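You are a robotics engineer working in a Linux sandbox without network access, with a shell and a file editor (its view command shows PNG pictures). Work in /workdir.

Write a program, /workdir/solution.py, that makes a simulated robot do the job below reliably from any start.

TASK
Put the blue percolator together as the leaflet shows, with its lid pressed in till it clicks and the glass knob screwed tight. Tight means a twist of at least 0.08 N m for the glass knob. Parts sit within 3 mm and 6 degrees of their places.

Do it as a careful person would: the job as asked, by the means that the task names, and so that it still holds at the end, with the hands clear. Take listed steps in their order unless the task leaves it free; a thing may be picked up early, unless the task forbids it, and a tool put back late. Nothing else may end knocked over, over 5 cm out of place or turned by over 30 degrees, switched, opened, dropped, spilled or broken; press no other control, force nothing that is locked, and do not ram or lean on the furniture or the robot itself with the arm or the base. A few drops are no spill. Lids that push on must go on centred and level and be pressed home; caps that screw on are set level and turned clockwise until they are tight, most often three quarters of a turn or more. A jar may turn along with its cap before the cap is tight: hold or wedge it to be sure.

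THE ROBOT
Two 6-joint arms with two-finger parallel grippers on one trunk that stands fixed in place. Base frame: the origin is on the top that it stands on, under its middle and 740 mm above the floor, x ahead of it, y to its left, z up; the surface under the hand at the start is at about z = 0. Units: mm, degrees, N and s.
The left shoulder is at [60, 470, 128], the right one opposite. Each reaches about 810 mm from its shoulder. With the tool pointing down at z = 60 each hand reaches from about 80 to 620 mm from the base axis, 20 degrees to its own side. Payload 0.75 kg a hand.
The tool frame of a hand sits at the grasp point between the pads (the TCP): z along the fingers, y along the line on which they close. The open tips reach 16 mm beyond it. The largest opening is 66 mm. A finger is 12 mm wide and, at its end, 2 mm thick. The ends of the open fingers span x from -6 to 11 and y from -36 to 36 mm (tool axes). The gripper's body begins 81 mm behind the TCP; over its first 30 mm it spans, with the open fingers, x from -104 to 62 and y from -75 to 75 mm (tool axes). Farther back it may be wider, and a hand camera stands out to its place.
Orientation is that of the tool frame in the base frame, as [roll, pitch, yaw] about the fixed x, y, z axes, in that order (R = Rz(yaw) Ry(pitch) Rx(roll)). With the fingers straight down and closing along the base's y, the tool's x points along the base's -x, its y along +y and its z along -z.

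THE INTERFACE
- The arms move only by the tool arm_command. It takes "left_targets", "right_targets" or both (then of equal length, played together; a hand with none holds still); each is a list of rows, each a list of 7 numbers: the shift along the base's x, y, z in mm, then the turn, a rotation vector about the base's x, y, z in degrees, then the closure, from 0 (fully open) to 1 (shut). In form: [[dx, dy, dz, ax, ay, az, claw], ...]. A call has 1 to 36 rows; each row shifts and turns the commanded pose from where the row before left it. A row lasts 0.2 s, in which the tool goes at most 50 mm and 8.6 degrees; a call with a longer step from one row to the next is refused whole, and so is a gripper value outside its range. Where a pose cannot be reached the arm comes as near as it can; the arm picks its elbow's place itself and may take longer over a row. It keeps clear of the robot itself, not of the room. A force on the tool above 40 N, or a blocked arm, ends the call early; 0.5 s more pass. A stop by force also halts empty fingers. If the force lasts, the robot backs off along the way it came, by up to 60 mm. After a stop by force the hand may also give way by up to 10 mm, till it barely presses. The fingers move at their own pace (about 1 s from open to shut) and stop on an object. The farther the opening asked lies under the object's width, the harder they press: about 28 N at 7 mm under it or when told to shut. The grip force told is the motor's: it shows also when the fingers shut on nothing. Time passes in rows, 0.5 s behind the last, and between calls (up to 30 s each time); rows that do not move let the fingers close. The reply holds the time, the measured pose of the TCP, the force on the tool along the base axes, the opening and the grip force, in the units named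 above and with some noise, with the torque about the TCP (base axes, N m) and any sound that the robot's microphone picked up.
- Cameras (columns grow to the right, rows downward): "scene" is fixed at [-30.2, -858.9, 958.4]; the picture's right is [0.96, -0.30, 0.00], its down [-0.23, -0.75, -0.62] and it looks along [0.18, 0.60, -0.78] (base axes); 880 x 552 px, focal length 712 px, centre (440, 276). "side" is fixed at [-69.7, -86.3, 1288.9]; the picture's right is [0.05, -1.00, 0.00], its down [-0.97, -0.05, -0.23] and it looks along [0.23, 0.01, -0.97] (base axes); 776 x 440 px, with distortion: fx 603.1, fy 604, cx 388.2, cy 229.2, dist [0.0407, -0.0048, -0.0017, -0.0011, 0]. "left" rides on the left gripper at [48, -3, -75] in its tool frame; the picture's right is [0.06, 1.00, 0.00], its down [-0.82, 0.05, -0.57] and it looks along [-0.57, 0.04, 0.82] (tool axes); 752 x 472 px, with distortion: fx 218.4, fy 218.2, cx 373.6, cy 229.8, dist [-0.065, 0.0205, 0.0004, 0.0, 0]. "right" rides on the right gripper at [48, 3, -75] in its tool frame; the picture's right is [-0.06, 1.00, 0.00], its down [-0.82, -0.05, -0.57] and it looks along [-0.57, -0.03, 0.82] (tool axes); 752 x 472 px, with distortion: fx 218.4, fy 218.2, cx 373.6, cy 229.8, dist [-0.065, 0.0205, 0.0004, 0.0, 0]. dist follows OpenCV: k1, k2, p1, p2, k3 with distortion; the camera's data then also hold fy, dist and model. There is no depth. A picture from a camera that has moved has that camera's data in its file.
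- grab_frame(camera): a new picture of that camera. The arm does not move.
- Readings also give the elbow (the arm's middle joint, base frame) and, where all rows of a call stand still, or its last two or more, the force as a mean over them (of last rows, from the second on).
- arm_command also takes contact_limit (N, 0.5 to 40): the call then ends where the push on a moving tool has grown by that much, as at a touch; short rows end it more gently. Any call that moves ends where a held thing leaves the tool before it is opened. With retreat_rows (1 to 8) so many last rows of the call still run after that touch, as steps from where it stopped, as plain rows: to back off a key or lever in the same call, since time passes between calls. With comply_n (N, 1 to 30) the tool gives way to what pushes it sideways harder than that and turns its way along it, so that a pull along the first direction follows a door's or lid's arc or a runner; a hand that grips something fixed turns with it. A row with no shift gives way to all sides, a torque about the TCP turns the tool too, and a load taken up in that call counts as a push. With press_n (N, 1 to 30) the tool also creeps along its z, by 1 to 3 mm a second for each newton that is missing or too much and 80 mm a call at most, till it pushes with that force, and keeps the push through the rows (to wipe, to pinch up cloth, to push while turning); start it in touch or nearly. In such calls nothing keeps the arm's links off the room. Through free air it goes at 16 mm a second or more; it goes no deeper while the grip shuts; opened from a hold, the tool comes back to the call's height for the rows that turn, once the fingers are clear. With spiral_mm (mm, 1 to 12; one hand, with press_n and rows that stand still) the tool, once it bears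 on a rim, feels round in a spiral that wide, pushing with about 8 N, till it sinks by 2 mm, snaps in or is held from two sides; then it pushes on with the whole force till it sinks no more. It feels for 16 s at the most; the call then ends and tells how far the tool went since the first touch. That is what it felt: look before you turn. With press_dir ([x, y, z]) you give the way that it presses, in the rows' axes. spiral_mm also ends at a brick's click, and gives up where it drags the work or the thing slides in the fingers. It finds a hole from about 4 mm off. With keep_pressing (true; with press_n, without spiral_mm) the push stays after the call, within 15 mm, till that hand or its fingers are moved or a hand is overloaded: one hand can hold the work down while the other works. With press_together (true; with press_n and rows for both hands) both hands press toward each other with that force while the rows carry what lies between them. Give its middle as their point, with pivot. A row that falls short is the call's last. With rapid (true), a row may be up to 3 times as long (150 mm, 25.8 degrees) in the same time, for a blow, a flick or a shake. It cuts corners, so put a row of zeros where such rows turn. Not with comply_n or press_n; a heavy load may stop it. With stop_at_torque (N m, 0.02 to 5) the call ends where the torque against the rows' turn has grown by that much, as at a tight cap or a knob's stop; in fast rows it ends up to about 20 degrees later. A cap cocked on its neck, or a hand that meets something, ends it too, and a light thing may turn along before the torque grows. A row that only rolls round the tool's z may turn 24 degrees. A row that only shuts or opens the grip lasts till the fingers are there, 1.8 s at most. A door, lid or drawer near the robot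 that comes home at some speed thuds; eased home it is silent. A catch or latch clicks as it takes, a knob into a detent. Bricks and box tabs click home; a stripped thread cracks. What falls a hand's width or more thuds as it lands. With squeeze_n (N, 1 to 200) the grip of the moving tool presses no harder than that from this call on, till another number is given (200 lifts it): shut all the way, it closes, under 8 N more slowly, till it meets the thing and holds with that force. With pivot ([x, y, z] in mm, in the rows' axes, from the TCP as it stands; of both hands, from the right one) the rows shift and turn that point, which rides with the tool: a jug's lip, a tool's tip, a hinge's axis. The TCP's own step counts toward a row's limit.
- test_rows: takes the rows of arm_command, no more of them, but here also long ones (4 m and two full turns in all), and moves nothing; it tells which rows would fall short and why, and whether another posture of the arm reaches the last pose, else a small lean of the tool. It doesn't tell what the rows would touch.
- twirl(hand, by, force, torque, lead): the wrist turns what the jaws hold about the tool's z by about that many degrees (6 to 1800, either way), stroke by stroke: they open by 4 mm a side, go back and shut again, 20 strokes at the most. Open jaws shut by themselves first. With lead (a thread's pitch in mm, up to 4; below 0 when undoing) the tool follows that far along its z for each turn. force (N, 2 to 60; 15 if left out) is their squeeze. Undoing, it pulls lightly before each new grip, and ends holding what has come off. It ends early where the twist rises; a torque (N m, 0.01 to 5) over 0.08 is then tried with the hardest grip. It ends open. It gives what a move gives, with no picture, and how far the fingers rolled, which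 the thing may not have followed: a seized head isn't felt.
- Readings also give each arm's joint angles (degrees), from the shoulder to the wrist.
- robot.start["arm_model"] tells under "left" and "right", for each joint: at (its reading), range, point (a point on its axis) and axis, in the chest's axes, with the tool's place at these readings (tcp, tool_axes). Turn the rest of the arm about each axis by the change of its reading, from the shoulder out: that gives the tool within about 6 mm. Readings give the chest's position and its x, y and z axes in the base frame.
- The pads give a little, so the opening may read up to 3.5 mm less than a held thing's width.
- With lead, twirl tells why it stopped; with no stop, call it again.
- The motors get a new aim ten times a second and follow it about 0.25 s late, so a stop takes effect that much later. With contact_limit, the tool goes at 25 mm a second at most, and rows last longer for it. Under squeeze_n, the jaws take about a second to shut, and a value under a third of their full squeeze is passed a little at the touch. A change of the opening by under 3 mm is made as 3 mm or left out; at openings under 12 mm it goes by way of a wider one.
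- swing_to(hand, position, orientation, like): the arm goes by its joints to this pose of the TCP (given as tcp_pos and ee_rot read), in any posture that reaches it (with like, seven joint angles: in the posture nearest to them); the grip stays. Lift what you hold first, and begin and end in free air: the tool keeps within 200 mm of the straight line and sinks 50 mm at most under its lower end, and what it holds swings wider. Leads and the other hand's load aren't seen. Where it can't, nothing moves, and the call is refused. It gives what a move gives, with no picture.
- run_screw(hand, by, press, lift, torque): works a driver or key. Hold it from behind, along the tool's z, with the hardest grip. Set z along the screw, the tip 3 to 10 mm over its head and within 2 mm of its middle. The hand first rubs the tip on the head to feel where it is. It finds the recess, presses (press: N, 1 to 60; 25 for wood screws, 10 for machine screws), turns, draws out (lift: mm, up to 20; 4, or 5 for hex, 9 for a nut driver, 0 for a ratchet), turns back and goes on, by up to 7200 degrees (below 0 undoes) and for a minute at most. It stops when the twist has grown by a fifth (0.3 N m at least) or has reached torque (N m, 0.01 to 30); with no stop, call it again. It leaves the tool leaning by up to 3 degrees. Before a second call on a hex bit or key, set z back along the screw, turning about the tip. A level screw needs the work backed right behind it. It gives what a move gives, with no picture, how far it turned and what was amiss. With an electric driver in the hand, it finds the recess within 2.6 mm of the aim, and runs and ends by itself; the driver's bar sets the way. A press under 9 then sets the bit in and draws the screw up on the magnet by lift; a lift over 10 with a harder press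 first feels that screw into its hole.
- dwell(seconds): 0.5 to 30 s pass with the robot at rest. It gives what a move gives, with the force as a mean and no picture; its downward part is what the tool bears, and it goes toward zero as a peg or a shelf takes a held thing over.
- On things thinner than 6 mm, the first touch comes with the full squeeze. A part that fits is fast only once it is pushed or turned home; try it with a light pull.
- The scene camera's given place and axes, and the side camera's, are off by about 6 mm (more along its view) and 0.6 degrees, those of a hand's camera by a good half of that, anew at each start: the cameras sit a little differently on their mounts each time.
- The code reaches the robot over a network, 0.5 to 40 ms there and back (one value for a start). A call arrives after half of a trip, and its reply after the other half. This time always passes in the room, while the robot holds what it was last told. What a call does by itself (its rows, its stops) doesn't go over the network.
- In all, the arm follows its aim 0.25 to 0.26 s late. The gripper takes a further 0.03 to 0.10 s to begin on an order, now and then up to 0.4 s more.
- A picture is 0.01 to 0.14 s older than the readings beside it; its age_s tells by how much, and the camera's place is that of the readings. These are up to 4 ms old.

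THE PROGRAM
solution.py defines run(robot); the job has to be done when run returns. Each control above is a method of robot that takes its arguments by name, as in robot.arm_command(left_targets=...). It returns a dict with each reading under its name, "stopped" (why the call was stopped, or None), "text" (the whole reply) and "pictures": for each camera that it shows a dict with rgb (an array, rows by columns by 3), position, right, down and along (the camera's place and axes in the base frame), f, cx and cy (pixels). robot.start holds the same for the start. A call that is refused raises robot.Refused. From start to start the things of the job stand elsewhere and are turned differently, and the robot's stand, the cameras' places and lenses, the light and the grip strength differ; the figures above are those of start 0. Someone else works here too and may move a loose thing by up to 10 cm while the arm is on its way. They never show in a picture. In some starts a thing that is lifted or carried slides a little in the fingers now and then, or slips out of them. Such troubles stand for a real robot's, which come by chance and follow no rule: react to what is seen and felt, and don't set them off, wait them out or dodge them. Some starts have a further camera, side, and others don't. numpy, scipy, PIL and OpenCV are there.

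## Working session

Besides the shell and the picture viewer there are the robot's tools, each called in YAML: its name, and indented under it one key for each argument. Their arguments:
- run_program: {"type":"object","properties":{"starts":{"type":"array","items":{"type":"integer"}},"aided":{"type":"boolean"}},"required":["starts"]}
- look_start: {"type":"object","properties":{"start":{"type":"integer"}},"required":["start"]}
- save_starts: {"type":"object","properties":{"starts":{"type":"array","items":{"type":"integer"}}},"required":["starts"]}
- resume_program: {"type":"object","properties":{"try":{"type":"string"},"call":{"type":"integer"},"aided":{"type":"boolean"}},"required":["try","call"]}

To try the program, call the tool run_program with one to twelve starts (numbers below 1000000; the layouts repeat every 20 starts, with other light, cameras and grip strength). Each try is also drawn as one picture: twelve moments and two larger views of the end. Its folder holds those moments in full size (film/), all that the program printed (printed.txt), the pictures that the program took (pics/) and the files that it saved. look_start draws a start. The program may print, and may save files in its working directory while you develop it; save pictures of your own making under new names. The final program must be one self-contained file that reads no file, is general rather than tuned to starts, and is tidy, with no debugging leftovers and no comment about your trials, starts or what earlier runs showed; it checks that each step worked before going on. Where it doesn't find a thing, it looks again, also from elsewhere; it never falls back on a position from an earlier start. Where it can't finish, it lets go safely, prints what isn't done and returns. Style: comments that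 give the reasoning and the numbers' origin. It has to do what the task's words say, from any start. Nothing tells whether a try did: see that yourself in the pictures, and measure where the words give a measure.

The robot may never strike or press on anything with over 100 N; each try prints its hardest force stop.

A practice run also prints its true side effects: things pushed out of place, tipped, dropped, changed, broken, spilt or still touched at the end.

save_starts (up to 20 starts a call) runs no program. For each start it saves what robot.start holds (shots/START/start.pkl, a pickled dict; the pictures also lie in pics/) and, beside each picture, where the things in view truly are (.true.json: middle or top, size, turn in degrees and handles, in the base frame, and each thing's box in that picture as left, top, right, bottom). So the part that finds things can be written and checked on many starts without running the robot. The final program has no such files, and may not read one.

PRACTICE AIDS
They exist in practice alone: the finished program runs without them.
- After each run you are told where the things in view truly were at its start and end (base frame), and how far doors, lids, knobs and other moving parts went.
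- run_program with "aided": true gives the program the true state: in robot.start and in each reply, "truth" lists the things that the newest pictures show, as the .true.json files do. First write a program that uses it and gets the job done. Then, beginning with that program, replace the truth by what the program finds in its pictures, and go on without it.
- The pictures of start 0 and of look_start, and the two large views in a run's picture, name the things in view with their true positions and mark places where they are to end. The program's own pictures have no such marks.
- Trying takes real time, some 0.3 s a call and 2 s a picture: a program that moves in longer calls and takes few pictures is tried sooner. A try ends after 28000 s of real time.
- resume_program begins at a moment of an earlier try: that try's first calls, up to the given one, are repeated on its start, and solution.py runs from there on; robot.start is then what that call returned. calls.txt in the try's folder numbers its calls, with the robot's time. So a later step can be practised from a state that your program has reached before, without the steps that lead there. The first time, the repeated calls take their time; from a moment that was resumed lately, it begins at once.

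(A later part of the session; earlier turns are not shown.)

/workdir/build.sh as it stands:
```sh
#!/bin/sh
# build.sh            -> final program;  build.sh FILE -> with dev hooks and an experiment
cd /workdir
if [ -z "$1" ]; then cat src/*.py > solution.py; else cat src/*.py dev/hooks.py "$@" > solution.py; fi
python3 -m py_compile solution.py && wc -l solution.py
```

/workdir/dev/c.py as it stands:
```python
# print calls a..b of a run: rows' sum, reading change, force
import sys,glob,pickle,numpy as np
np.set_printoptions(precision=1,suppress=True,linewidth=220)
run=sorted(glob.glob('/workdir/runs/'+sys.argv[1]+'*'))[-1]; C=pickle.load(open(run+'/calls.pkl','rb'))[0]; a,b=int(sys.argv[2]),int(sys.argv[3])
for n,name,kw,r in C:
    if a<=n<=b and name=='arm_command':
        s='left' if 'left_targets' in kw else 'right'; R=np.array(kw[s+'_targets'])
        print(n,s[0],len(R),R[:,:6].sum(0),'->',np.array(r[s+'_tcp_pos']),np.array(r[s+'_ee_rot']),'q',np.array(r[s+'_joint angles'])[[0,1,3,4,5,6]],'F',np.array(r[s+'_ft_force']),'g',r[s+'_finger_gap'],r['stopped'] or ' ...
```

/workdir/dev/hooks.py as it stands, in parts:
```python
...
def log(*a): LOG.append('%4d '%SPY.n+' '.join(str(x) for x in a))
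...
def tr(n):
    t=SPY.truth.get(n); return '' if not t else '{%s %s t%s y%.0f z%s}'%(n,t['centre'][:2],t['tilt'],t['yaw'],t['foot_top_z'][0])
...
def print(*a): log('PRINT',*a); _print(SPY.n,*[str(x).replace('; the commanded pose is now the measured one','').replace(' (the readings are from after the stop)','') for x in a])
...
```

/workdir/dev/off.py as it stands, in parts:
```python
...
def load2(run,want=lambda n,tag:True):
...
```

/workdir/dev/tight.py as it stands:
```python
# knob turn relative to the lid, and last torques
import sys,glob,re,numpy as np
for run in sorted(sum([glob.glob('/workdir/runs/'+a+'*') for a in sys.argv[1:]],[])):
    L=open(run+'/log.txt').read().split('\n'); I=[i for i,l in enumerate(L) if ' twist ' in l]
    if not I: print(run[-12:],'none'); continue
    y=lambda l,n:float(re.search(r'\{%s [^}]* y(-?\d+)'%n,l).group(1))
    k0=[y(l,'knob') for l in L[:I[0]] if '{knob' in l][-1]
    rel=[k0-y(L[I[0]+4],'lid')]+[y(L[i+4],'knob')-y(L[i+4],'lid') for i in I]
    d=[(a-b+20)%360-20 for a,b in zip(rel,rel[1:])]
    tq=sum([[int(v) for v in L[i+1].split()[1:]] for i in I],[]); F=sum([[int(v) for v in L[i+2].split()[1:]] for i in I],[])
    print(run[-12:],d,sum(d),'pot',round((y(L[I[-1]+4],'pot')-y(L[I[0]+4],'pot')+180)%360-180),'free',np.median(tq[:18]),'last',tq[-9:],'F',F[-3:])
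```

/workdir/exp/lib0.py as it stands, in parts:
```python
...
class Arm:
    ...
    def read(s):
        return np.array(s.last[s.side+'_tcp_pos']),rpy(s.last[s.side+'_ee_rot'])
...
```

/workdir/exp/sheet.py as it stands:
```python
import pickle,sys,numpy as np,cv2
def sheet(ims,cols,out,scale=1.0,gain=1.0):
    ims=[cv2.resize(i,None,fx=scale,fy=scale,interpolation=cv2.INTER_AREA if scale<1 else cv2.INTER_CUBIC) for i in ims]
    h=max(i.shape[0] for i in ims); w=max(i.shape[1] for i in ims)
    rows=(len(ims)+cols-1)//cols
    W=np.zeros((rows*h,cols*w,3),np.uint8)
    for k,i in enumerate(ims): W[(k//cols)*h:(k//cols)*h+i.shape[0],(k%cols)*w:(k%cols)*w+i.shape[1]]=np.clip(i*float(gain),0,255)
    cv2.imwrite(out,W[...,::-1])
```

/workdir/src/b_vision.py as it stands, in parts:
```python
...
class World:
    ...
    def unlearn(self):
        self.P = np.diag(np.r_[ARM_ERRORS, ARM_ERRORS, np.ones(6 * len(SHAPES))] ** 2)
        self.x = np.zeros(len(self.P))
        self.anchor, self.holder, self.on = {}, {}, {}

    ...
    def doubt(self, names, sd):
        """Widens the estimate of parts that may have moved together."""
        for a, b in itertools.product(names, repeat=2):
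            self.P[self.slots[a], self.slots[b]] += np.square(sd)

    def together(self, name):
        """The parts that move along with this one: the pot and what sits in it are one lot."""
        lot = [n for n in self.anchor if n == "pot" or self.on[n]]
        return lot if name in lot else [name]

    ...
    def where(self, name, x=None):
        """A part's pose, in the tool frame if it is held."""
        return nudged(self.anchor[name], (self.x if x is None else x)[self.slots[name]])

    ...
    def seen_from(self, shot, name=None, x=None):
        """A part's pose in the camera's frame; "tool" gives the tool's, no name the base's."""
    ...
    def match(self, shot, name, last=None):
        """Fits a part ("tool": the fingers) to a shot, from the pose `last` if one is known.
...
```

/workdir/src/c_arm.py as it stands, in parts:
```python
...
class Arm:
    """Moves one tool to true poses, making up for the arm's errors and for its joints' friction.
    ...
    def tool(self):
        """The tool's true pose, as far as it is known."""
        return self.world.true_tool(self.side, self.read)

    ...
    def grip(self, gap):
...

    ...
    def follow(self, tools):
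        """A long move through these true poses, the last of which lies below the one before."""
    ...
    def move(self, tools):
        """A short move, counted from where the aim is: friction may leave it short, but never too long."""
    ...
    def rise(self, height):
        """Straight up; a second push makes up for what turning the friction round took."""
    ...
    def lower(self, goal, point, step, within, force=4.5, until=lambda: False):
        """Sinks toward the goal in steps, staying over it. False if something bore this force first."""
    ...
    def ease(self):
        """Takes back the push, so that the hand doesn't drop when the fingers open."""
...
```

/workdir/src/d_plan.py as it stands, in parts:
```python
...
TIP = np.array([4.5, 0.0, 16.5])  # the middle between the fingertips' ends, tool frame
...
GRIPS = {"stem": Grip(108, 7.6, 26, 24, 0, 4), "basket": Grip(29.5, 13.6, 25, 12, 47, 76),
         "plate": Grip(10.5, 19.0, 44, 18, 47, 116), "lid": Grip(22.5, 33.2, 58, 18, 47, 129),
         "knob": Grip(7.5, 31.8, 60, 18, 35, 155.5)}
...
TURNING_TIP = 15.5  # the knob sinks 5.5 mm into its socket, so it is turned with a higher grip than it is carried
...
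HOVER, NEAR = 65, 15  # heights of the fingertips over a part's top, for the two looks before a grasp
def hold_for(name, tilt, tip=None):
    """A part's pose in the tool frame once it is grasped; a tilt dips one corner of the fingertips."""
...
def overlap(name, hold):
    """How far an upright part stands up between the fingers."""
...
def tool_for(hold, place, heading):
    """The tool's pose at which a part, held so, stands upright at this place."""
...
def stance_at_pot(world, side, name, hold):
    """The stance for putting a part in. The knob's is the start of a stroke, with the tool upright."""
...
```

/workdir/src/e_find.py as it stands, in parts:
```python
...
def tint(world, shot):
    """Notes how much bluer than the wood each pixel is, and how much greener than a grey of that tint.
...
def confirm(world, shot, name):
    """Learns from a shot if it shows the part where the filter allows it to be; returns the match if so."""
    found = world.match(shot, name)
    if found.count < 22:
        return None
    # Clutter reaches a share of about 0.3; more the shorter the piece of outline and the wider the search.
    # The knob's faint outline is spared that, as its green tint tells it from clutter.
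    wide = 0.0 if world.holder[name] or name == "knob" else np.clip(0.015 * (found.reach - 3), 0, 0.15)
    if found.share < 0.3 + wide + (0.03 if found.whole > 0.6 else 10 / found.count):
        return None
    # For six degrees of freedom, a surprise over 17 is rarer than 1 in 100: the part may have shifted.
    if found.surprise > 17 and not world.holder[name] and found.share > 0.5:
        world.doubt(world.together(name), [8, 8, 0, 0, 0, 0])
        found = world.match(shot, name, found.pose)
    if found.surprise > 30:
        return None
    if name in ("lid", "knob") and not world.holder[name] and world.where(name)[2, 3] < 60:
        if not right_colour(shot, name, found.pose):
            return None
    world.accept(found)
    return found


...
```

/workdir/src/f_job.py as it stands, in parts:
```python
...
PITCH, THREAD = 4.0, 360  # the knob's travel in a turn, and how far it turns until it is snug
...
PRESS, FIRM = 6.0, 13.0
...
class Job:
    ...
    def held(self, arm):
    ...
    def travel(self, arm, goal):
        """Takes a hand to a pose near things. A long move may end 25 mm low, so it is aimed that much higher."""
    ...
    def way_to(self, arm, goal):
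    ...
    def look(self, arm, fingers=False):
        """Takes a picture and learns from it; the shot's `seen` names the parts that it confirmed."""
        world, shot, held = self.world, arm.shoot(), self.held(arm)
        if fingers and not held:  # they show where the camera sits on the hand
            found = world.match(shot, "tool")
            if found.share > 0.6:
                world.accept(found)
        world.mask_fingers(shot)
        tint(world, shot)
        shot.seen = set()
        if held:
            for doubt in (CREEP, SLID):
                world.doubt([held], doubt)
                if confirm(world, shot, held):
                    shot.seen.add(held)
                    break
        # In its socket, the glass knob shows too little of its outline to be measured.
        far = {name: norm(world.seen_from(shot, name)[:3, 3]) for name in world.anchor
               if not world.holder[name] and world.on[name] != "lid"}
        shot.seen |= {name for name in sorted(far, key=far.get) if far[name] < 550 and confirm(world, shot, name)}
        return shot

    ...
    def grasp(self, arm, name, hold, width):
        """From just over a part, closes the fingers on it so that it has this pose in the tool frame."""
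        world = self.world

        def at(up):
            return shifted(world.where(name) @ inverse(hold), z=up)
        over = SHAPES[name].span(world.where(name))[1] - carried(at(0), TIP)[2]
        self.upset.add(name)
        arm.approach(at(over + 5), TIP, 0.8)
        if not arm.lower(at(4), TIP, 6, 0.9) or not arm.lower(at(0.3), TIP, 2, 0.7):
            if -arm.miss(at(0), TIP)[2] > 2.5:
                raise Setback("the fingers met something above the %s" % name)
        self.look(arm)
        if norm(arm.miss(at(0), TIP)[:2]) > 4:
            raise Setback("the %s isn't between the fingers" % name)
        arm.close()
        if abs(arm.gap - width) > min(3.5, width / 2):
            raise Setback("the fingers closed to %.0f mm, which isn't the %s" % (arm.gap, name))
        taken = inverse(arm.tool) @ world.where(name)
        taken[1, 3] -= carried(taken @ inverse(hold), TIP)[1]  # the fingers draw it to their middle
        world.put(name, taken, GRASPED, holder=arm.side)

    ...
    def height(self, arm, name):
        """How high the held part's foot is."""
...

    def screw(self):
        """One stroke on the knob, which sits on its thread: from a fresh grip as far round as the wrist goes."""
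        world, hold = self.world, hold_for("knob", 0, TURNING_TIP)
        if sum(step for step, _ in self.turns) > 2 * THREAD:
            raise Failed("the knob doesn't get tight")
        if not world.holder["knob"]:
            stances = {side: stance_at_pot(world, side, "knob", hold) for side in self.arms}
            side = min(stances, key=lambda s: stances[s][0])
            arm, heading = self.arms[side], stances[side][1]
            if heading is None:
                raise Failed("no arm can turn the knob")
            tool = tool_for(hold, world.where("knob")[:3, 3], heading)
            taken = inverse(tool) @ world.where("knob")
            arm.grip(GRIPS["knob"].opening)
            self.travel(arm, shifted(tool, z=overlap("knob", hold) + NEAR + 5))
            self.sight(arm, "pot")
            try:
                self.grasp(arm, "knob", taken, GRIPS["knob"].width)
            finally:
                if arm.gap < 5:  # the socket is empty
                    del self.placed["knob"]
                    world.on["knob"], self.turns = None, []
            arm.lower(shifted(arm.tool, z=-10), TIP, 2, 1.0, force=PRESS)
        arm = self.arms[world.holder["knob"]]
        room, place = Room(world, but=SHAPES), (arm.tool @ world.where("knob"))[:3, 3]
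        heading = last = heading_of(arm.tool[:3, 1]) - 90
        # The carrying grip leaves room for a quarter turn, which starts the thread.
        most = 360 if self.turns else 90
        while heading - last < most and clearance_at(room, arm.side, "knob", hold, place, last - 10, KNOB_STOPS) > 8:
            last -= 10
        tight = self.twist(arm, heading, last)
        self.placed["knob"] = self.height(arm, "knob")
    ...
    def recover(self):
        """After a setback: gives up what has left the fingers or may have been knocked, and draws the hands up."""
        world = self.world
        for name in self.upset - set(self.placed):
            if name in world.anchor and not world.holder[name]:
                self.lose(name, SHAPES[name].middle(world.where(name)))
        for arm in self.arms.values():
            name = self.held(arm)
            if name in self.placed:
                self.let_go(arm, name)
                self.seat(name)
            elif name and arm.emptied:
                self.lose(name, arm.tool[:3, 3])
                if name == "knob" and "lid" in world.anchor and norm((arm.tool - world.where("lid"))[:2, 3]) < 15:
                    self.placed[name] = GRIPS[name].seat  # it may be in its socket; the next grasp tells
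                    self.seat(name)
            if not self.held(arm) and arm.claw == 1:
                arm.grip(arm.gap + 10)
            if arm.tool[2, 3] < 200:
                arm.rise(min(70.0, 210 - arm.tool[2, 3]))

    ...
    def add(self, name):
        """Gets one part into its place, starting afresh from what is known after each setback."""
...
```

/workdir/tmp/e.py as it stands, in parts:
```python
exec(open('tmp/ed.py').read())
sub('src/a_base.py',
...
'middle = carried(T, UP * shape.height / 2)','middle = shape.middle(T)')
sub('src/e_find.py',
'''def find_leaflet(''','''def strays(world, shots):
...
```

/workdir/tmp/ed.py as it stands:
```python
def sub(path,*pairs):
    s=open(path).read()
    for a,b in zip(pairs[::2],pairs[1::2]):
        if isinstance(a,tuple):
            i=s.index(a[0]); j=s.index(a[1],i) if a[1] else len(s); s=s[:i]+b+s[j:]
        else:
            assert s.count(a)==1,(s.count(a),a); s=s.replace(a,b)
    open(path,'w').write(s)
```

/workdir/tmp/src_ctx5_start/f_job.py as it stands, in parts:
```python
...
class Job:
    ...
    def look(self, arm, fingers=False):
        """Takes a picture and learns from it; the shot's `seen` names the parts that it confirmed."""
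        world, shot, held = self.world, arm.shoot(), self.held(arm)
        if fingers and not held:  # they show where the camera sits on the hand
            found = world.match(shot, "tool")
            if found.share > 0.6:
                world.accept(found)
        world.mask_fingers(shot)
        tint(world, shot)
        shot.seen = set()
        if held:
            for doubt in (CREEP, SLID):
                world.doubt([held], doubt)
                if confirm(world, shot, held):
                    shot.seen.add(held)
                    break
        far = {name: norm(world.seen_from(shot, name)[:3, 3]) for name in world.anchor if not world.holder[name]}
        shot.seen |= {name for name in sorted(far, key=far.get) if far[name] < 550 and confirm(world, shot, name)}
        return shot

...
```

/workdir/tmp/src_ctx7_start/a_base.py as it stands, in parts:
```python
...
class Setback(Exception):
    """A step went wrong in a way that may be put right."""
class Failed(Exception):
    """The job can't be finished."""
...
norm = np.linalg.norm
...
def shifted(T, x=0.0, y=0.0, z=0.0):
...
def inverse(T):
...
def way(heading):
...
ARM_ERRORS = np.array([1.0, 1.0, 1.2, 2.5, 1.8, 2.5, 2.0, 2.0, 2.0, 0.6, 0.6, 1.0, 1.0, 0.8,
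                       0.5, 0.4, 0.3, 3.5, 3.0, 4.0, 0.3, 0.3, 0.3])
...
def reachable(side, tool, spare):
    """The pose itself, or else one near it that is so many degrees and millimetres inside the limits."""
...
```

```bash
cd /workdir && awk '$1>=128 && $1<=300' runs/027_start93/log.txt | cut -c1-210 | grep -v "approach\|lower True"
```

```text
 129   look basket 0.61/166/s1 plate 0.62/129/s2 
 134   look basket 0.69/140/s0 plate 0.77/85/s0 | hand [ 4.1 -0.  45.7] lean [0.4 0.1] gap 13.4 {basket [145.0, -61.0] t0 y82 z35.0}
 134 fit right basket 92.4997167301682
 135    !! stopped in row 7 (right hand): the held thing left the tool; the commanded pose is now the measured one stopped in row 7 (right hand): the held thing left the tool; the commanded pose is now the meas
 135 PRINT Setback: the right arm stopped: stopped in row 7 (right hand): the held thing left the tool; the commanded pose is now the measured one.
 135 recover
 138 hunt basket [  82.4 -112.5  170.9]
 142   look plate 0.49/138/s2 ~stem 0.40/73/s14 pot 0.59/220/s10 
 146   look stem 0.56/153/s0 pot 0.85/191/s0 plate 0.59/139/s0 
 149   look ~pot 0.80/20/s1 plate 0.69/118/s0 
 149 inspect basket [ 137. -191.    0.]
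 154   look pot 0.76/25/s0 plate 0.65/139/s1 
 158   look stem 0.63/143/s4 pot 0.90/156/s0 lid 0.90/166/s1 plate 0.53/139/s1 
 162   look lid 0.86/66/s1 plate 0.57/117/s2 
 162   located 0.63 [ 135.9 -201.5   29.2] lean 89 az 88 {basket [144.0, -202.0] t90 y-1 z-11.0}
 162 found pot [-5.9  0.5] lid [-8.2 -0. ] knob [-8.2  0.8] stem [-7.9  0.4] plate [-5.7 -0.1] basket [ -8.8 -22. ] handle [171.0] leaflet [ 499.5 -474. ] {pot [57.0, -263.0] t0 y173 z0.0}
 162 pick basket ('left', array([-84., 672.,  40.,  -8.,  -0., -44.,  -0.]), 'Pinch', None)
 168   look basket 0.64/52/s3 pot 0.49/65/s8 lid 0.62/155/s3 knob 0.36/48/s2 
 171   look ~basket 0.30/151/s2 pot 0.68/43/s3 lid 0.53/155/s1 knob 0.48/48/s1 
 171 PRINT Setback: the basket isn't where it was.
 171 recover
 173 hunt basket [ 135.4 -201.9   29.2]
 177   look lid 0.82/166/s1 stem 0.58/87/s2 pot 0.74/218/s1 
 180   look stem 0.59/152/s1 pot 0.86/187/s0 plate 0.64/95/s1 
 183   look lid 0.81/166/s0 stem 0.63/76/s1 pot 0.77/219/s0 
 183 inspect basket [ 128. -197.    0.]
 188   look stem 0.59/145/s4 pot 0.85/176/s0 lid 0.91/166/s0 plate 0.64/139/s1 
 192   look lid 0.84/66/s1 ~pot 0.55/18/s0 plate 0.60/132/s1 
 192   located 0.58 [ 136.8 -203.    30.8] lean 90 az -92 {basket [144.0, -202.0] t90 y-1 z-11.0}
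 192 found pot [-5.6  0.3] lid [-8.2 -0.4] knob [-8.1  0.7] stem [-7.4  0.3] plate [-5.1 -0.1] basket [-6.4 21.5] handle [171.0] leaflet [ 499.5 -474. ] {pot [57.0, -263.0] t0 y173 z0.0}
 192 pick basket ('right', array([  72.,  275.,   38., -164.,  -45.,    4.,   -2.]), 'Pinch', None)
 197   look basket 0.62/120/s9 ~stem 0.49/25/s7 pot 0.61/125/s7 
 200   look ~basket 0.60/122/s22 basket 0.60/122/s16 ~pot 0.58/60/s27 pot 0.55/63/s22 
 213   lower False 3 calls [ 3.  -0.3 -2. ] F 11.2 drag 4.1
 215   look ~basket 0.29/124/s27 
 220   look basket 0.61/124/s23 | hand [28.8  0.2 14.9] lean [-57.3  -0.9] gap 58.5 {basket [137.0, -202.0] t90 y-3 z22.0}
 220 put_down right basket None
 220   setting (array([ 200., -150.,    0.]), 156.3706222693432, 90) [ 67. 349.  45.  89.   0.   0.   0.]
 225   look basket 0.66/124/s5 ~pot 0.86/21/s0 | hand [28.5  0.2 15.9] lean [-57.3  -0.9] gap 58.5 {basket [206.0, -150.0] t89 y-112 z21.0}
 236   lower False 7 calls [ -0.1  -0.8 -13.4] F 14.9 drag 3.7
 240 hunt basket [ 200. -150.    0.]
 244   look plate 0.44/137/s0 ~stem 0.41/55/s1 pot 0.58/220/s7 
 248   look lid 0.84/166/s1 stem 0.56/87/s3 pot 0.74/218/s1 
 251   look lid 0.73/142/s1 stem 0.73/38/s2 pot 0.82/123/s2 plate 0.59/41/s10 
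 251 inspect basket [ 197. -155.    0.]
 256   look plate 0.63/139/s1 
 260   look lid 0.76/96/s0 plate 0.58/124/s2 
 264   look lid 0.86/24/s2 
 264   located 0.69 [ 198.9 -149.6   29.4] lean 90 az 156 {basket [206.0, -150.0] t90 y-114 z-4.0}
 264 found pot [-5.4  0.9] lid [-7.9 -0.4] knob [-8.   0.3] stem [-7.1  0.9] plate [-4.9  0.1] basket [13.4 -8.8] handle [171.0] leaflet [ 499.5 -474. ] {pot [57.0, -263.0] t0 y173 z0.0}
 264 pick basket ('left', array([-78., 633.,  40.,  53.,  -0., -45.,  -0.]), 'Pinch', None)
 270   look ~basket 0.45/55/s0 lid 0.65/154/s0 knob 0.40/70/s1 
 270 PRINT Setback: the basket isn't where it was.
 270 recover
 273 hunt basket [ 198.9 -149.6   29.4]
 276   look plate 0.40/137/s0 ~stem 0.39/55/s2 pot 0.59/220/s7 
 280   look lid 0.85/166/s0 stem 0.56/90/s2 pot 0.75/218/s1 
 283   look lid 0.73/146/s1 stem 0.67/50/s0 pot 0.82/126/s1 plate 0.64/37/s5 
 283 inspect basket [ 200. -152.    0.]
 288   look plate 0.70/139/s1 
 292   look lid 0.79/91/s1 plate 0.57/120/s1 
 296   look ~lid 0.87/20/s2 
 296   located 0.70 [ 198.9 -150.2   30.5] lean 90 az 156 {basket [206.0, -150.0] t90 y-114 z-4.0}
 296 found pot [-5.5  0.7] lid [-7.9 -0.4] knob [-8.1  0.3] stem [-7.2  0.7] plate [-4.9  0.2] basket [13.4 -9.5] handle [171.0] leaflet [ 499.5 -474. ] {pot [57.0, -263.0] t0 y173 z0.0}
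 296 pick basket ('right', array([ 68., 349.,  35.,  87.,  -0.,  45.,  -0.]), 'Pinch', None)
```

```bash
cd /workdir && awk '$1>=255 && $1<=365' runs/027_start95/log.txt | cut -c1-230
```

```text
 258   look basket 0.64/197/s0 pot 0.83/25/s1 plate 0.66/114/s0 
 261   look basket 0.66/177/s1 ~pot 0.98/16/s0 plate 0.71/102/s1 
 265   approach 4 calls [ 0.   0.1 -0.5] drag 4.2
 269   lower True 4 calls [0.4 0.3 0.4] F 3.6 drag 3.8
 271   lower True 2 calls [ 1.   0.1 -0.4] F 3.3 drag 3.8
 273   look basket 0.64/162/s0 plate 0.70/93/s1 
 278   look basket 0.74/138/s0 ~pot 0.99/16/s0 plate 0.92/26/s2 | hand [ 1.5 -0.  47.2] lean [ 5.3 -0.1] gap 13.4 {basket [168.0, -70.0] t0 y-179 z35.0}
 278 fit right basket 54.11260946429786
 283   look basket 0.71/138/s0 stem 0.64/131/s2 pot 0.94/124/s0 lid 0.97/37/s1 | hand [ 1.6 -0.  47.2] lean [ 5.2 -0.1] gap 13.4 {basket [218.0, -188.0] t0 y161 z170.0}
 287   approach 3 calls [ 0.1  0.9 -0.6] drag 3.1
 289   look basket 0.79/142/s25 pot 0.95/84/s1 lid 0.95/101/s0 | hand [ 2.6  0.  49. ] lean [5.2 0.1] gap 13.3 {basket [228.0, -235.0] t0 y162 z145.0}
 295   approach 6 calls [-0.1  0.  -0.9] drag 3.8
 304   lower True 9 calls [ 0.3  0.1 -0.5] F 3.8 drag 3.6
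 315   lower True 11 calls [-0.2 -0.8  0.3] F 3.2 drag 3.2
 316   lower False 1 calls [ -0.6  -1.4 -11.2] F 11.1 drag 3.2
 318   lower False 1 calls [ -0.7  -1.4 -11.1] F 12.9 drag 3.2
 320 PRINT Setback: the basket stuck 4 mm above its seat.
 320 recover
 320 fit right basket 54.17355627612906
 325   look basket 0.70/142/s8 stem 0.58/145/s0 pot 0.92/96/s0 lid 0.93/25/s0 | hand [ 2.8  0.1 50.2] lean [4.6 0. ] gap 13.3 {basket [256.0, -194.0] t1 y162 z159.0}
 329   approach 3 calls [-0.5  1.6 -0.3] drag 3.0
 331   look basket 0.80/142/s3 pot 0.94/81/s0 lid 0.92/106/s0 | hand [ 2.8  0.1 50.9] lean [4.3 0. ] gap 13.3 {basket [229.0, -234.0] t1 y162 z147.0}
 335   approach 4 calls [ 0.3 -0.3 -0.5] drag 3.0
 344   lower True 9 calls [-0.3 -0.7 -0.2] F 2.2 drag 2.3
 354   lower True 10 calls [-0.5 -0.4 -0.1] F 3.7 drag 3.9
 356   lower False 2 calls [-0.5 -0.5 -9.4] F 9.0 drag 3.7
 356 leave right basket
 362   look basket 0.82/142/s0 ~stem 0.41/77/s5 pot 0.91/116/s0 lid 0.90/44/s1 
 362   seat [ 0.6  0.5 75.9] lean 0.3 {basket [229.0, -232.0] t0 y162 z76.0} {pot [227.0, -233.0] t0 y-175 z0.0}
 362 add plate
 362 pick plate ('right', array([ 69., 574.,  28.,   0.,  -0.,  -9.,  -0.]), 'Grip', None)
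```

```bash
cd /workdir && cat > exp/e13.py <<'E'
# shifts the belief about the pot once in each stage; unlearns once; drops the knob over its socket
DONE=set(); _sight=Job.sight
def sight(self,arm,name,fingers=False):
    W=self.world; key=len(self.placed)
    if name=='pot' and key not in DONE:
        DONE.add(key); rng=np.random.default_rng(SPY.n); d=rng.uniform(50,100)*way(rng.uniform(0,360))
        for n in W.together('pot'): W.anchor[n]=shifted(W.anchor[n],*d)
        if arm.tool[2,3]>150 and key!=5: arm.rise(25); arm.move([reachable(arm.side,shifted(arm.tool,*d),15)])
        log('SHIFTED',d)
    return _sight(self,arm,name,fingers)
Job.sight=sight
_adv=Job.advance
def advance(self,name):
    W=self.world
    if 'u' not in DONE and 'pot' in W.anchor and len(self.done)==1+int(abs(W.where('pot')[0,3]*10))%4 and not any(W.holder.values()):
        DONE.add('u'); self.recover(); W.unlearn(); print('UNLEARN',name)
    return _adv(self,name)
Job.advance=advance
_ap=Arm.approach
def approach(self,goal,point,within):
    if within==1.5 and self.world.holder.get('knob') and 'k' not in DONE:
        DONE.add('k'); self.grip(46); self.rise(30); self.grip(0); SPY.grab_frame(camera='side'); print('DROPPED',tr('knob'),tr('lid')); raise Setback('dropped')
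    return _ap(self,goal,point,within)
Arm.approach=approach
E
./build.sh exp/e13.py
```

```text
2106 solution.py
```

run_program:
  starts: [60,63,64,69,72,79]
  aided: true

```text
start 60: the program ran to its end; ended at 742 s after 683 calls; force stops 0; side effects: none; picture: runs/028_start60/film.png
truly, at the start (base frame, mm): percolator pot middle [270.0, -100.0, 68.0], turned 17.0 degrees; pump stem middle [85.0, -50.0, 68.0], turned 91.0 degrees; percolator basket middle [4.0, 141.0, 23.0], turned -179.0 degrees; spreader plate middle [118.0, 247.0, 9.0], turned -97.0 degrees; percolator lid middle [179.0, -320.0, 14.0], turned 18.0 degrees; glass knob middle [232.0, -505.0, 15.0], turned 30.0 degrees; leaflet middle [453.0, -439.0, 133.0], turned -71.0 degrees
truly, at the end (base frame, mm): percolator pot middle [278.0, -109.0, 68.0], turned -2.0 degrees; percolator lid middle [276.0, -109.0, 143.0], turned 6.0 degrees; glass knob middle [276.0, -109.0, 165.0], turned -138.0 degrees; leaflet middle [453.0, -439.0, 133.0], turned -71.0 degrees
70 Setback: the pot isn't where it was.
256 Setback: the pot isn't where it was.
382 Setback: the pot isn't where it was.
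436 UNLEARN lid
500 Setback: the pot isn't where it was.
569 Setback: the pot isn't where it was.
587 DROPPED {knob [268.0, -103.0] t0 y-103 z154.0} {lid [268.0, -103.0] t0 y26 z129.0}
587 Setback: dropped.
593 Setback: the pot isn't where it was.
683 The percolator is put together.
calls 683 t 741.9 real 1401

start 63: the program ran to its end; ended at 629 s after 620 calls; force stops 0; side effects: none; picture: runs/028_start63/film.png
truly, at the start (base frame, mm): percolator pot middle [257.0, 195.0, 68.0], turned 82.0 degrees; pump stem middle [147.0, -22.0, 68.0], turned -53.0 degrees; percolator basket middle [33.0, 180.0, 23.0], turned 169.0 degrees; spreader plate middle [-84.0, 251.0, 9.0], turned -83.0 degrees; percolator lid middle [217.0, -137.0, 14.0], turned 98.0 degrees; glass knob middle [86.0, -115.0, 15.0], turned 124.0 degrees; leaflet middle [469.0, -252.0, 133.0], turned -80.0 degrees
truly, at the end (base frame, mm): percolator pot middle [257.0, 200.0, 68.0], turned 56.0 degrees; pump stem middle [257.0, 198.0, 72.0], turned -54.0 degrees; spreader plate middle [257.0, 197.0, 125.0], turned -23.0 degrees; percolator lid middle [256.0, 198.0, 143.0], turned 90.0 degrees; glass knob middle [256.0, 198.0, 165.0], turned -64.0 degrees; leaflet middle [469.0, -252.0, 133.0], turned -80.0 degrees
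75 Setback: the pot isn't where it was.
156 Setback: the pot isn't where it was.
221 Setback: the plate isn't where it was.
254 Setback: the pot isn't where it was.
342 Setback: the pot isn't where it was.
440 UNLEARN knob
514 Setback: the pot isn't where it was.
524 DROPPED {knob [256.0, 194.0] t0 y-39 z154.0} {lid [256.0, 194.0] t0 y115 z129.0}
524 Setback: dropped.
530 Setback: the pot isn't where it was.
620 The percolator is put together.
calls 620 t 628.6 real 1202

start 64: the program ran to its end; ended at 793 s after 731 calls; force stops 0; side effects: none; picture: runs/028_start64/film.png
truly, at the start (base frame, mm): percolator pot middle [205.0, -159.0, 68.0], turned 16.0 degrees; pump stem middle [375.0, -123.0, 68.0], turned 6.0 degrees; percolator basket middle [285.0, 358.0, 23.0], turned -92.0 degrees; spreader plate middle [491.0, 231.0, 9.0], turned -21.0 degrees; percolator lid middle [332.0, -397.0, 14.0], turned 104.0 degrees; glass knob middle [200.0, -427.0, 15.0], turned 48.0 degrees; leaflet middle [596.0, -386.0, 133.0], turned -101.0 degrees
truly, at the end (base frame, mm): percolator pot middle [201.0, -161.0, 68.0], turned -16.0 degrees; spreader plate middle [199.0, -160.0, 125.0], turned -82.0 degrees; percolator lid middle [199.0, -161.0, 143.0], turned 108.0 degrees; glass knob middle [199.0, -161.0, 165.0], turned -145.0 degrees; leaflet middle [596.0, -386.0, 133.0], turned -101.0 degrees
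71 Setback: the pot isn't where it was.
168 UNLEARN basket
238 Setback: the pot isn't where it was.
338 Setback: the plate isn't where it was.
376 Setback: the pot isn't where it was.
453 Setback: the pot isn't where it was.
627 Setback: the pot isn't where it was.
637 DROPPED {knob [203.0, -161.0] t0 y-112 z154.0} {lid [203.0, -161.0] t0 y140 z129.0}
637 Setback: dropped.
643 Setback: the pot isn't where it was.
731 The percolator is put together.
calls 731 t 792.6 real 1485

start 69: the program ran to its end; ended at 688 s after 658 calls; force stops 0; side effects: none; picture: runs/028_start69/film.png
truly, at the start (base frame, mm): percolator pot middle [317.0, -129.0, 68.0], turned -90.0 degrees; pump stem middle [212.0, 162.0, 68.0], turned -179.0 degrees; percolator basket middle [39.0, 110.0, 23.0], turned 40.0 degrees; spreader plate middle [336.0, 328.0, 9.0], turned -34.0 degrees; percolator lid middle [126.0, -183.0, 14.0], turned 138.0 degrees; glass knob middle [332.0, -545.0, 15.0], turned -39.0 degrees; leaflet middle [562.0, -371.0, 133.0], turned -86.0 degrees
truly, at the end (base frame, mm): percolator pot middle [314.0, -134.0, 68.0], turned -124.0 degrees; spreader plate middle [316.0, -133.0, 125.0], turned -141.0 degrees; percolator lid middle [315.0, -133.0, 143.0], turned 62.0 degrees; glass knob middle [315.0, -133.0, 165.0], turned 146.0 degrees; leaflet middle [562.0, -371.0, 133.0], turned -86.0 degrees
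125 Setback: the pot isn't where it was.
173 UNLEARN basket
243 Setback: the pot isn't where it was.
415 Setback: the pot isn't where it was.
480 Setback: the pot isn't where it was.
548 Setback: the pot isn't where it was.
558 DROPPED {knob [316.0, -129.0] t0 y-177 z154.0} {lid [316.0, -129.0] t0 y98 z129.0}
558 Setback: dropped.
564 Setback: the pot isn't where it was.
658 The percolator is put together.
calls 658 t 687.6 real 1303

start 72: the program ran to its end; ended at 1079 s after 920 calls; force stops 1, the hardest at 40 N; side effects: none; picture: runs/028_start72/film.png
truly, at the start (base frame, mm): percolator pot middle [152.0, -122.0, 68.0], turned 162.0 degrees; pump stem middle [172.0, 37.0, 68.0], turned -93.0 degrees; percolator basket middle [196.0, 120.0, 23.0], turned 157.0 degrees; spreader plate middle [100.0, 246.0, 9.0], turned -42.0 degrees; percolator lid middle [82.0, -295.0, 14.0], turned -105.0 degrees; glass knob middle [336.0, -350.0, 15.0], turned 41.0 degrees; leaflet middle [471.0, -459.0, 133.0], turned -94.0 degrees
truly, at the end (base frame, mm): percolator pot middle [133.0, -118.0, 68.0], turned 164.0 degrees; percolator lid middle [134.0, -119.0, 143.0], turned -124.0 degrees; glass knob middle [134.0, -119.0, 169.0], turned 167.0 degrees; leaflet middle [471.0, -459.0, 133.0], turned -94.0 degrees
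72 Setback: the pot isn't where it was.
208 Setback: the pot isn't where it was.
262 UNLEARN plate
323 Setback: the left arm stopped: stopped in row 7 (left hand): the held thing left the tool.
364 Setback: the left arm stopped: stopped in row 1 (left hand): the force on the tool passed its limit at 40 N.
414 Setback: the pot isn't where it was.
480 Setback: the right arm stopped: stopped in row 10 (right hand): the held thing left the tool.
527 Setback: the pot isn't where it was.
598 Setback: the pot isn't where it was.
608 DROPPED {knob [154.0, -123.0] t0 y178 z154.0} {lid [154.0, -123.0] t0 y-124 z129.0}
608 Setback: dropped.
635 Setback: the fingers closed to 0 mm, which isn't the knob.
919 Stopped: can't find the knob.
920 Not done: the knob isn't in place.
calls 920 t 1079.1 real 1771

start 79: the program ran to its end; ended at 716 s after 673 calls; force stops 0; side effects: none; picture: runs/028_start79/film.png
truly, at the start (base frame, mm): percolator pot middle [250.0, -69.0, 68.0], turned 128.0 degrees; pump stem middle [76.0, 284.0, 68.0], turned 67.0 degrees; percolator basket middle [138.0, 118.0, 23.0], turned -91.0 degrees; spreader plate middle [244.0, 175.0, 9.0], turned -101.0 degrees; percolator lid middle [368.0, -348.0, 14.0], turned -40.0 degrees; glass knob middle [78.0, -337.0, 15.0], turned 132.0 degrees; leaflet middle [583.0, -351.0, 133.0], turned -82.0 degrees
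truly, at the end (base frame, mm): percolator pot middle [259.0, -75.0, 68.0], turned 92.0 degrees; pump stem middle [259.0, -77.0, 72.0], turned 12.0 degrees; percolator basket middle [259.0, -78.0, 98.0], turned -157.0 degrees; spreader plate middle [259.0, -78.0, 125.0], turned 77.0 degrees; percolator lid middle [259.0, -77.0, 143.0], turned -36.0 degrees; glass knob middle [259.0, -77.0, 165.0], turned -148.0 degrees; leaflet middle [583.0, -351.0, 133.0], turned -82.0 degrees
126 Setback: the pot isn't where it was.
220 Setback: the pot isn't where it was.
274 UNLEARN plate
341 Setback: the pot isn't where it was.
408 Setback: the pot isn't where it was.
539 Setback: the pot isn't where it was.
549 DROPPED {knob [251.0, -71.0] t0 y-96 z154.0} {lid [251.0, -71.0] t0 y1 z129.0}
549 Setback: dropped.
555 Setback: the pot isn't where it was.
673 The percolator is put together.
calls 673 t 715.8 real 1330
```

```bash
cd /workdir; awk '($1>=606 && $1<=640) || ($1>=320 && $1<=390)' runs/028_start72/log.txt | cut -c1-200; python3 dev/tight.py 028; python3 dev/c.py 028_start72 355 365
```

```text
 322   look plate 0.59/95/s1 pot 0.80/50/s8 | hand [ 4.5  0.2 26.4] lean [1.3 0.6] gap 18.2 {plate [100.0, 246.0] t0 y-44 z36.0}
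 322 put_down left plate [140.  60.   0.]
 322   setting (array([140.,  60.,   0.]), -78.95905981967627, 0) [-79. 423.  26.   0.   1.   1.   0.]
 323    !! stopped in row 7 (left hand): the held thing left the tool; the commanded pose is now the measured one stopped in row 7 (left hand): the held thing left the tool; the commanded pose is now 
 323 PRINT Setback: the left arm stopped: stopped in row 7 (left hand): the held thing left the tool; the commanded pose is now the measured one.
 323 recover
 326 hunt plate [130.2 101.6  78.5]
 329   look  
 332   look  
 335   look basket 0.43/128/s3 
 335 inspect plate [125.  156.4  -0. ]
 340   look pot 0.71/41/s8 
 344   look pot 0.81/52/s2 lid 0.49/107/s8 
 344   located 0.69 [123.7 157.6  11.1] lean 1 az 99 {plate [122.0, 154.0] t0 y-40 z0.0}
 344 found pot [ 5.8 -0.6] stem [ 3.8 -0.6] basket [ 3.6 -0.8] lid [ 4.7 -0.8] knob [5.8 0.2] plate [1.7 3.5] handle [162.0] leaflet [ 475.9 -477. ] {pot [152.0, -122.0] t0 y162 z0.0}
 344 pick plate ('left', array([-78., 323.,  27.,   0.,   0.,   0.,   0.]), 'Grip', array([140.,  60.,   0.]))
 349   look plate 0.68/137/s1 pot 0.70/52/s2 lid 0.50/106/s5 
 352   look plate 0.66/125/s3 pot 0.69/51/s3 
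 355   approach 3 calls [ 0.8  0.2 -0.5] drag 4.7
 357   lower True 2 calls [-0.1 -0.2 -0.1] F 3.3 drag 4.5
 361   lower False 4 calls [-0.3  0.9 -1.2] F 12.6 drag 4.3
 363   look plate 0.57/121/s11 pot 0.75/48/s4 
 364    !! stopped in row 1 (left hand): the force on the tool passed its limit at 40 N (the readings are from after the stop); the commanded pose is now the measured one stopped in row 1 (left hand):
 364 PRINT Setback: the left arm stopped: stopped in row 1 (left hand): the force on the tool passed its limit at 40 N (the readings are from after the stop); the commanded pose is now the measured on
 364 recover
 367 hunt plate [123.9 157.    9.1]
 370   look ~basket 0.57/18/s1 
 373   look  
 376   look basket 0.42/141/s1 
 376 inspect plate [127.1 158.    0. ]
 381   look pot 0.64/40/s5 
 385   look pot 0.81/52/s3 lid 0.50/106/s5 
 385   located 0.68 [128.  155.9  11.4] lean 1 az 128 {plate [126.0, 152.0] t0 y-42 z0.0}
 385 found pot [ 5.5 -0.2] stem [ 3.5 -0.2] basket [ 3.2 -0.6] lid [ 4.6 -0.9] knob [6.1 0.3] plate [2.1 3.8] handle [162.0] leaflet [ 475.9 -477. ] {pot [152.0, -122.0] t0 y162 z0.0}
 385 pick plate ('right', array([ 84., 629.,  29.,   0.,  -0., -18.,   0.]), 'Grip', None)
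 608 PRINT DROPPED {knob [154.0, -123.0] t0 y178 z154.0} {lid [154.0, -123.0] t0 y-124 z129.0}
 608 PRINT Setback: dropped.
 608 recover
 609 screw
 612 SHIFTED [-20.9  54.    0. ]
 614   look ~lid 0.19/80/s10 ~pot 0.20/25/s13 
 625   approach 11 calls [-0.6  0.6  0.1] drag 3.0
 630   lower True 5 calls [-0.8  0.   0.5] F 3.3 drag 3.5
 632   lower True 2 calls [0.7 0.4 0.9] F 3.6 drag 3.6
 634   look ~lid 0.17/75/s2 
 635 PRINT Setback: the fingers closed to 0 mm, which isn't the knob.
 635 recover
 637 hunt knob [129.3 -58.2 170.5]
/028_start60 [90.0, 284.0] 374.0 pot -18 free 4.0 last [9, 5, 14, 17, 13, 27, 22, 14, 11] F [15, 15, 14]
/028_start63 [90.0, 270.0] 360.0 pot -24 free 3.0 last [14, 21, 16, 14, 11, 27, 22, 19, 18] F [17, 16, 16]
/028_start64 [90.0, 271.0] 361.0 pot -31 free 3.0 last [3, 14, 8, 13, 14, 22, 19, 14, 13] F [14, 14, 14]
/028_start69 [89.0, 272.0] 361.0 pot -33 free 3.5 last [12, 26, 13, 14, 9, 19, 13, 14, 13] F [18, 19, 18]
/028_start72 none
/028_start79 [91.0, 286.0, -1.0] 376.0 pot -35 free 4.0 last [16, 13, 13, 16, 14, 25, 14, 14, 18] F [4, 4, 3]
355 l 1 [-0.2  0.8 -1.9  0.   0.   0. ] -> [120.7 149.2  36.7] [-177.5   -0.1  100.9] q [ 77.7   5.9 121.9   3.2  52.5  -3.4] F [-0.5 -1.6  4.7] g 43.7 
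356 l 1 [ 0.  0. -6.  0.  0.  0.] -> [120.8 148.3  30.1] [-177.4   -0.2  100.8] q [ 77.7   6.9 122.2   3.3  51.3  -3.5] F [ 0.2 -1.1  4.4] g 43.7 
357 l 1 [ 0.7  0.2 -2.1  0.   0.   0. ] -> [121.7 149.5  27.6] [-177.4   -0.2  100.8] q [ 77.6   7.1 122.5   3.3  50.8  -3.7] F [ 0.5 -2.3  3.3] g 43.7 
358 l 1 [ 0.  0. -2.  0.  0.  0.] -> [121.7 149.   25.5] [-177.4   -0.2  100.8] q [ 77.6   7.5 122.5   3.3  50.4  -3.7] F [ 0.6 -0.1  3.7] g 43.7 
359 l 1 [ 0.   0.  -1.4  0.   0.   0. ] -> [121.7 148.9  25. ] [-177.4   -0.1  100.9] q [ 77.6   7.5 122.6   3.3  50.2  -3.7] F [-1.1 -1.6  8.1] g 43.7 
360 l 1 [ 0.  0. -1.  0.  0.  0.] -> [121.7 148.9  25. ] [-177.4   -0.1  100.9] q [ 77.6   7.5 122.6   3.3  50.2  -3.7] F [-0.8 -0.6  8.2] g 43.7 
361 l 1 [ 0.  0. -1.  0.  0.  0.] -> [121.9 148.5  25. ] [-177.5    0.   101.4] q [ 77.6   7.5 122.6   3.3  50.1  -3.2] F [-0.1  2.6 12.6] g 43.6 
362 l 1 [0. 0. 0. 0. 0. 0.] -> [122.  148.   24.9] [-177.5    0.1  101.5] q [ 77.6   7.5 122.6   3.3  50.   -3.1] F [ 0.6  3.5 13.5] g 43.6 
364 l 3 [0. 0. 0. 0. 0. 0.] -> [120.4 145.9  24.9] [-177.6    0.6  101. ] q [ 78.    7.5 122.6   3.2  49.5  -3.2] F [-1.6 -1.5  3.4] g 27.1 stopped in row 1 (left hand): the force on the tool passed its limit at 40 N (the readings are from after the stop); the commanded pose is now the measured one
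365 l 3 [0. 0. 0. 0. 0. 0.] -> [119.8 145.7  25.2] [-177.4    0.6  101.1] q [ 78.    7.5 122.6   3.4  49.5  -3.2] F [ 0.3 -3.5  1.4] g 37.0 
```

```bash
cd /workdir && cat > tmp/r1.py <<'E'
exec(open('/workdir/dev/off.py').read())
s=load2('028_start72',lambda n,t:n==614)[0]; W=s.W; tint(W,s)
lot=W.together('pot'); W.doubt(lot,[6,6,0,0,0,0]); W.doubt([s.side],ARM_ERRORS/5)
for p in lot:
    m=W.match(s,p); print(p,m.share,m.count,m.whole,m.reach,m.surprise,bool(confirm(W,s,p)))
E
python3 tmp/r1.py
```

```text
pot 0.16635284397752484 82 0.39805825242718446 10.081613820536957 5.864552881188895 False
lid 0.20098524278561908 136 0.8192771084337349 16.890267644599078 23.365548545315836 False
knob 0.4192490700564377 58 0.9830508474576272 18.943977732836775 6.701322552906596 True
```

```bash
cd /workdir && python3 - <<'E'
exec(open('tmp/ed.py').read())
sub('src/e_find.py',
'''    found = world.match(shot, name)
    if found.count < 22:
''','''    if world.on[name] == "lid":  # in its socket, the glass knob shows too little of its outline to be measured
        return None
    found = world.match(shot, name)
    if found.count < 22:
''')
sub('src/f_job.py',
'''        # In its socket, the glass knob shows too little of its outline to be measured.
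        far = {name: norm(world.seen_from(shot, name)[:3, 3]) for name in world.anchor
               if not world.holder[name] and world.on[name] != "lid"}
''','''        far = {name: norm(world.seen_from(shot, name)[:3, 3]) for name in world.anchor if not world.holder[name]}
''',
'''                raise Setback("the fingers met something above the %s" % name)
''','''                raise Setback("the fingers met something above the %s" % name)
            arm.ease()
''',
('''            try:
                self.grasp(arm, "knob", taken''','''            arm.lower(shifted(arm.tool, z=-10), TIP'''),
'''            self.failed.append("socket")
            self.grasp(arm, "knob", taken, GRIPS["knob"].width)
            self.failed.clear()
''',
'''            raise Failed("the knob doesn't get tight")
''','''            raise Failed("the knob doesn't get tight")
        if len(self.failed) > 2:
            del self.placed["knob"]
            world.on["knob"], self.turns, self.failed = None, [], []
            raise Setback("the knob isn't in its socket")
''',
'''        for arm in self.arms.values():
            name = self.held(arm)
            if name in self.placed:
''','''        if "socket" in self.failed and "pot" in world.anchor:
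            world.doubt(world.together("pot"), [6, 6, 0, 0, 0, 0])
        for arm in self.arms.values():
            name = self.held(arm)
            if name in self.placed:
''')
sub('src/f_job.py','''        if "socket" in self.failed and "pot" in world.anchor:
            world.doubt(world.together("pot"), [6, 6, 0, 0, 0, 0])
''','')
E
grep -n "failed" src/f_job.py
```

```text
37:        self.failed = []  # the keys of the legs on which the next part couldn't be taken
108:            self.failed.clear()
396:        if len(self.failed) > 2:
398:            world.on["knob"], self.turns, self.failed = None, [], []
411:            self.failed.append("socket")
413:            self.failed.clear()
496:            leg = plan(world, name, self.failed) if stands(world, world.where(name)) else None
497:            leg = leg or plan_rescue(world, name, world.where(name), self.failed)
501:            self.failed.append(leg.key)
503:            self.failed.clear()
```

```bash
cd /workdir && python3 - <<'E'
exec(open('tmp/ed.py').read())
sub('src/f_job.py',
('    def screw(self):','        arm = self.arms[world.holder["knob"]]'),
'''    def regrip(self, hold):
        """Takes hold of the knob in its socket, with the wrist turned far back, and presses on it."""
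        world = self.world
        stances = {side: stance_at_pot(world, side, "knob", hold) for side in self.arms}
        side = min(stances, key=lambda s: stances[s][0])
        arm, heading = self.arms[side], stances[side][1]
        if heading is None:
            raise Failed("no arm can turn the knob")
        if len(self.failed) > 1 and arm.width < 5:  # the fingers keep closing on nothing
            del self.placed["knob"]
            world.on["knob"], self.turns, self.failed = None, [], []
            raise Setback("the knob isn't in its socket")
        tool = tool_for(hold, world.where("knob")[:3, 3], heading)
        taken = inverse(tool) @ world.where("knob")
        arm.grip(GRIPS["knob"].opening)
        self.travel(arm, shifted(tool, z=overlap("knob", hold) + NEAR + 5))
        self.sight(arm, "pot")
        self.failed.append(side)
        self.grasp(arm, "knob", taken, GRIPS["knob"].width)
        self.failed.clear()
        arm.lower(shifted(arm.tool, z=-10), TIP, 2, 1.0, force=PRESS)

    def screw(self):
        """One stroke on the knob, which sits on its thread: from a fresh grip as far round as the wrist goes."""
        world, hold = self.world, hold_for("knob", 0, TURNING_TIP)
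        if sum(step for step, _ in self.turns) > 2 * THREAD:
            raise Failed("the knob doesn't get tight")
        if not world.holder["knob"]:
            self.regrip(hold)
''')
E
cat > exp/e14.py <<'E'
# drops each part once at a random moment of a carry (like the natural slips), to practise the recovery
class Flip:
    def __init__(s,k,v): s.k,s.v=k,v
    def __float__(s): s.k-=1; return 1.0 if s.k>=0 else s.v
DROPPED=set(); _go=Job.go
def go(self,arm,goal):
    name=self.held(arm); rng=np.random.default_rng(SPY.n)
    if not name or name in DROPPED or (STACK[-1]=='put_down' and rng.uniform()<.5): return _go(self,arm,goal)
    DROPPED.add(name); wide=min(66,arm.gap+8)
    tools=self.way_to(arm,goal)[1]; k=rng.integers(1,max(2,len(tools)-4)); arm.claw=Flip(k,1-wide/66)
    try: arm.follow(tools[:k+3])
    finally: arm.claw=1-wide/66
    z=self.height(arm,name); arm.rise(40); arm.grip(0); SPY.grab_frame(camera='side'); print('DROPPED',tr(name),'from',arm.tool[:2,3],round(z))
    raise Setback('dropped')
Job.go=go
E
./build.sh exp/e14.py
```

```text
2104 solution.py
```

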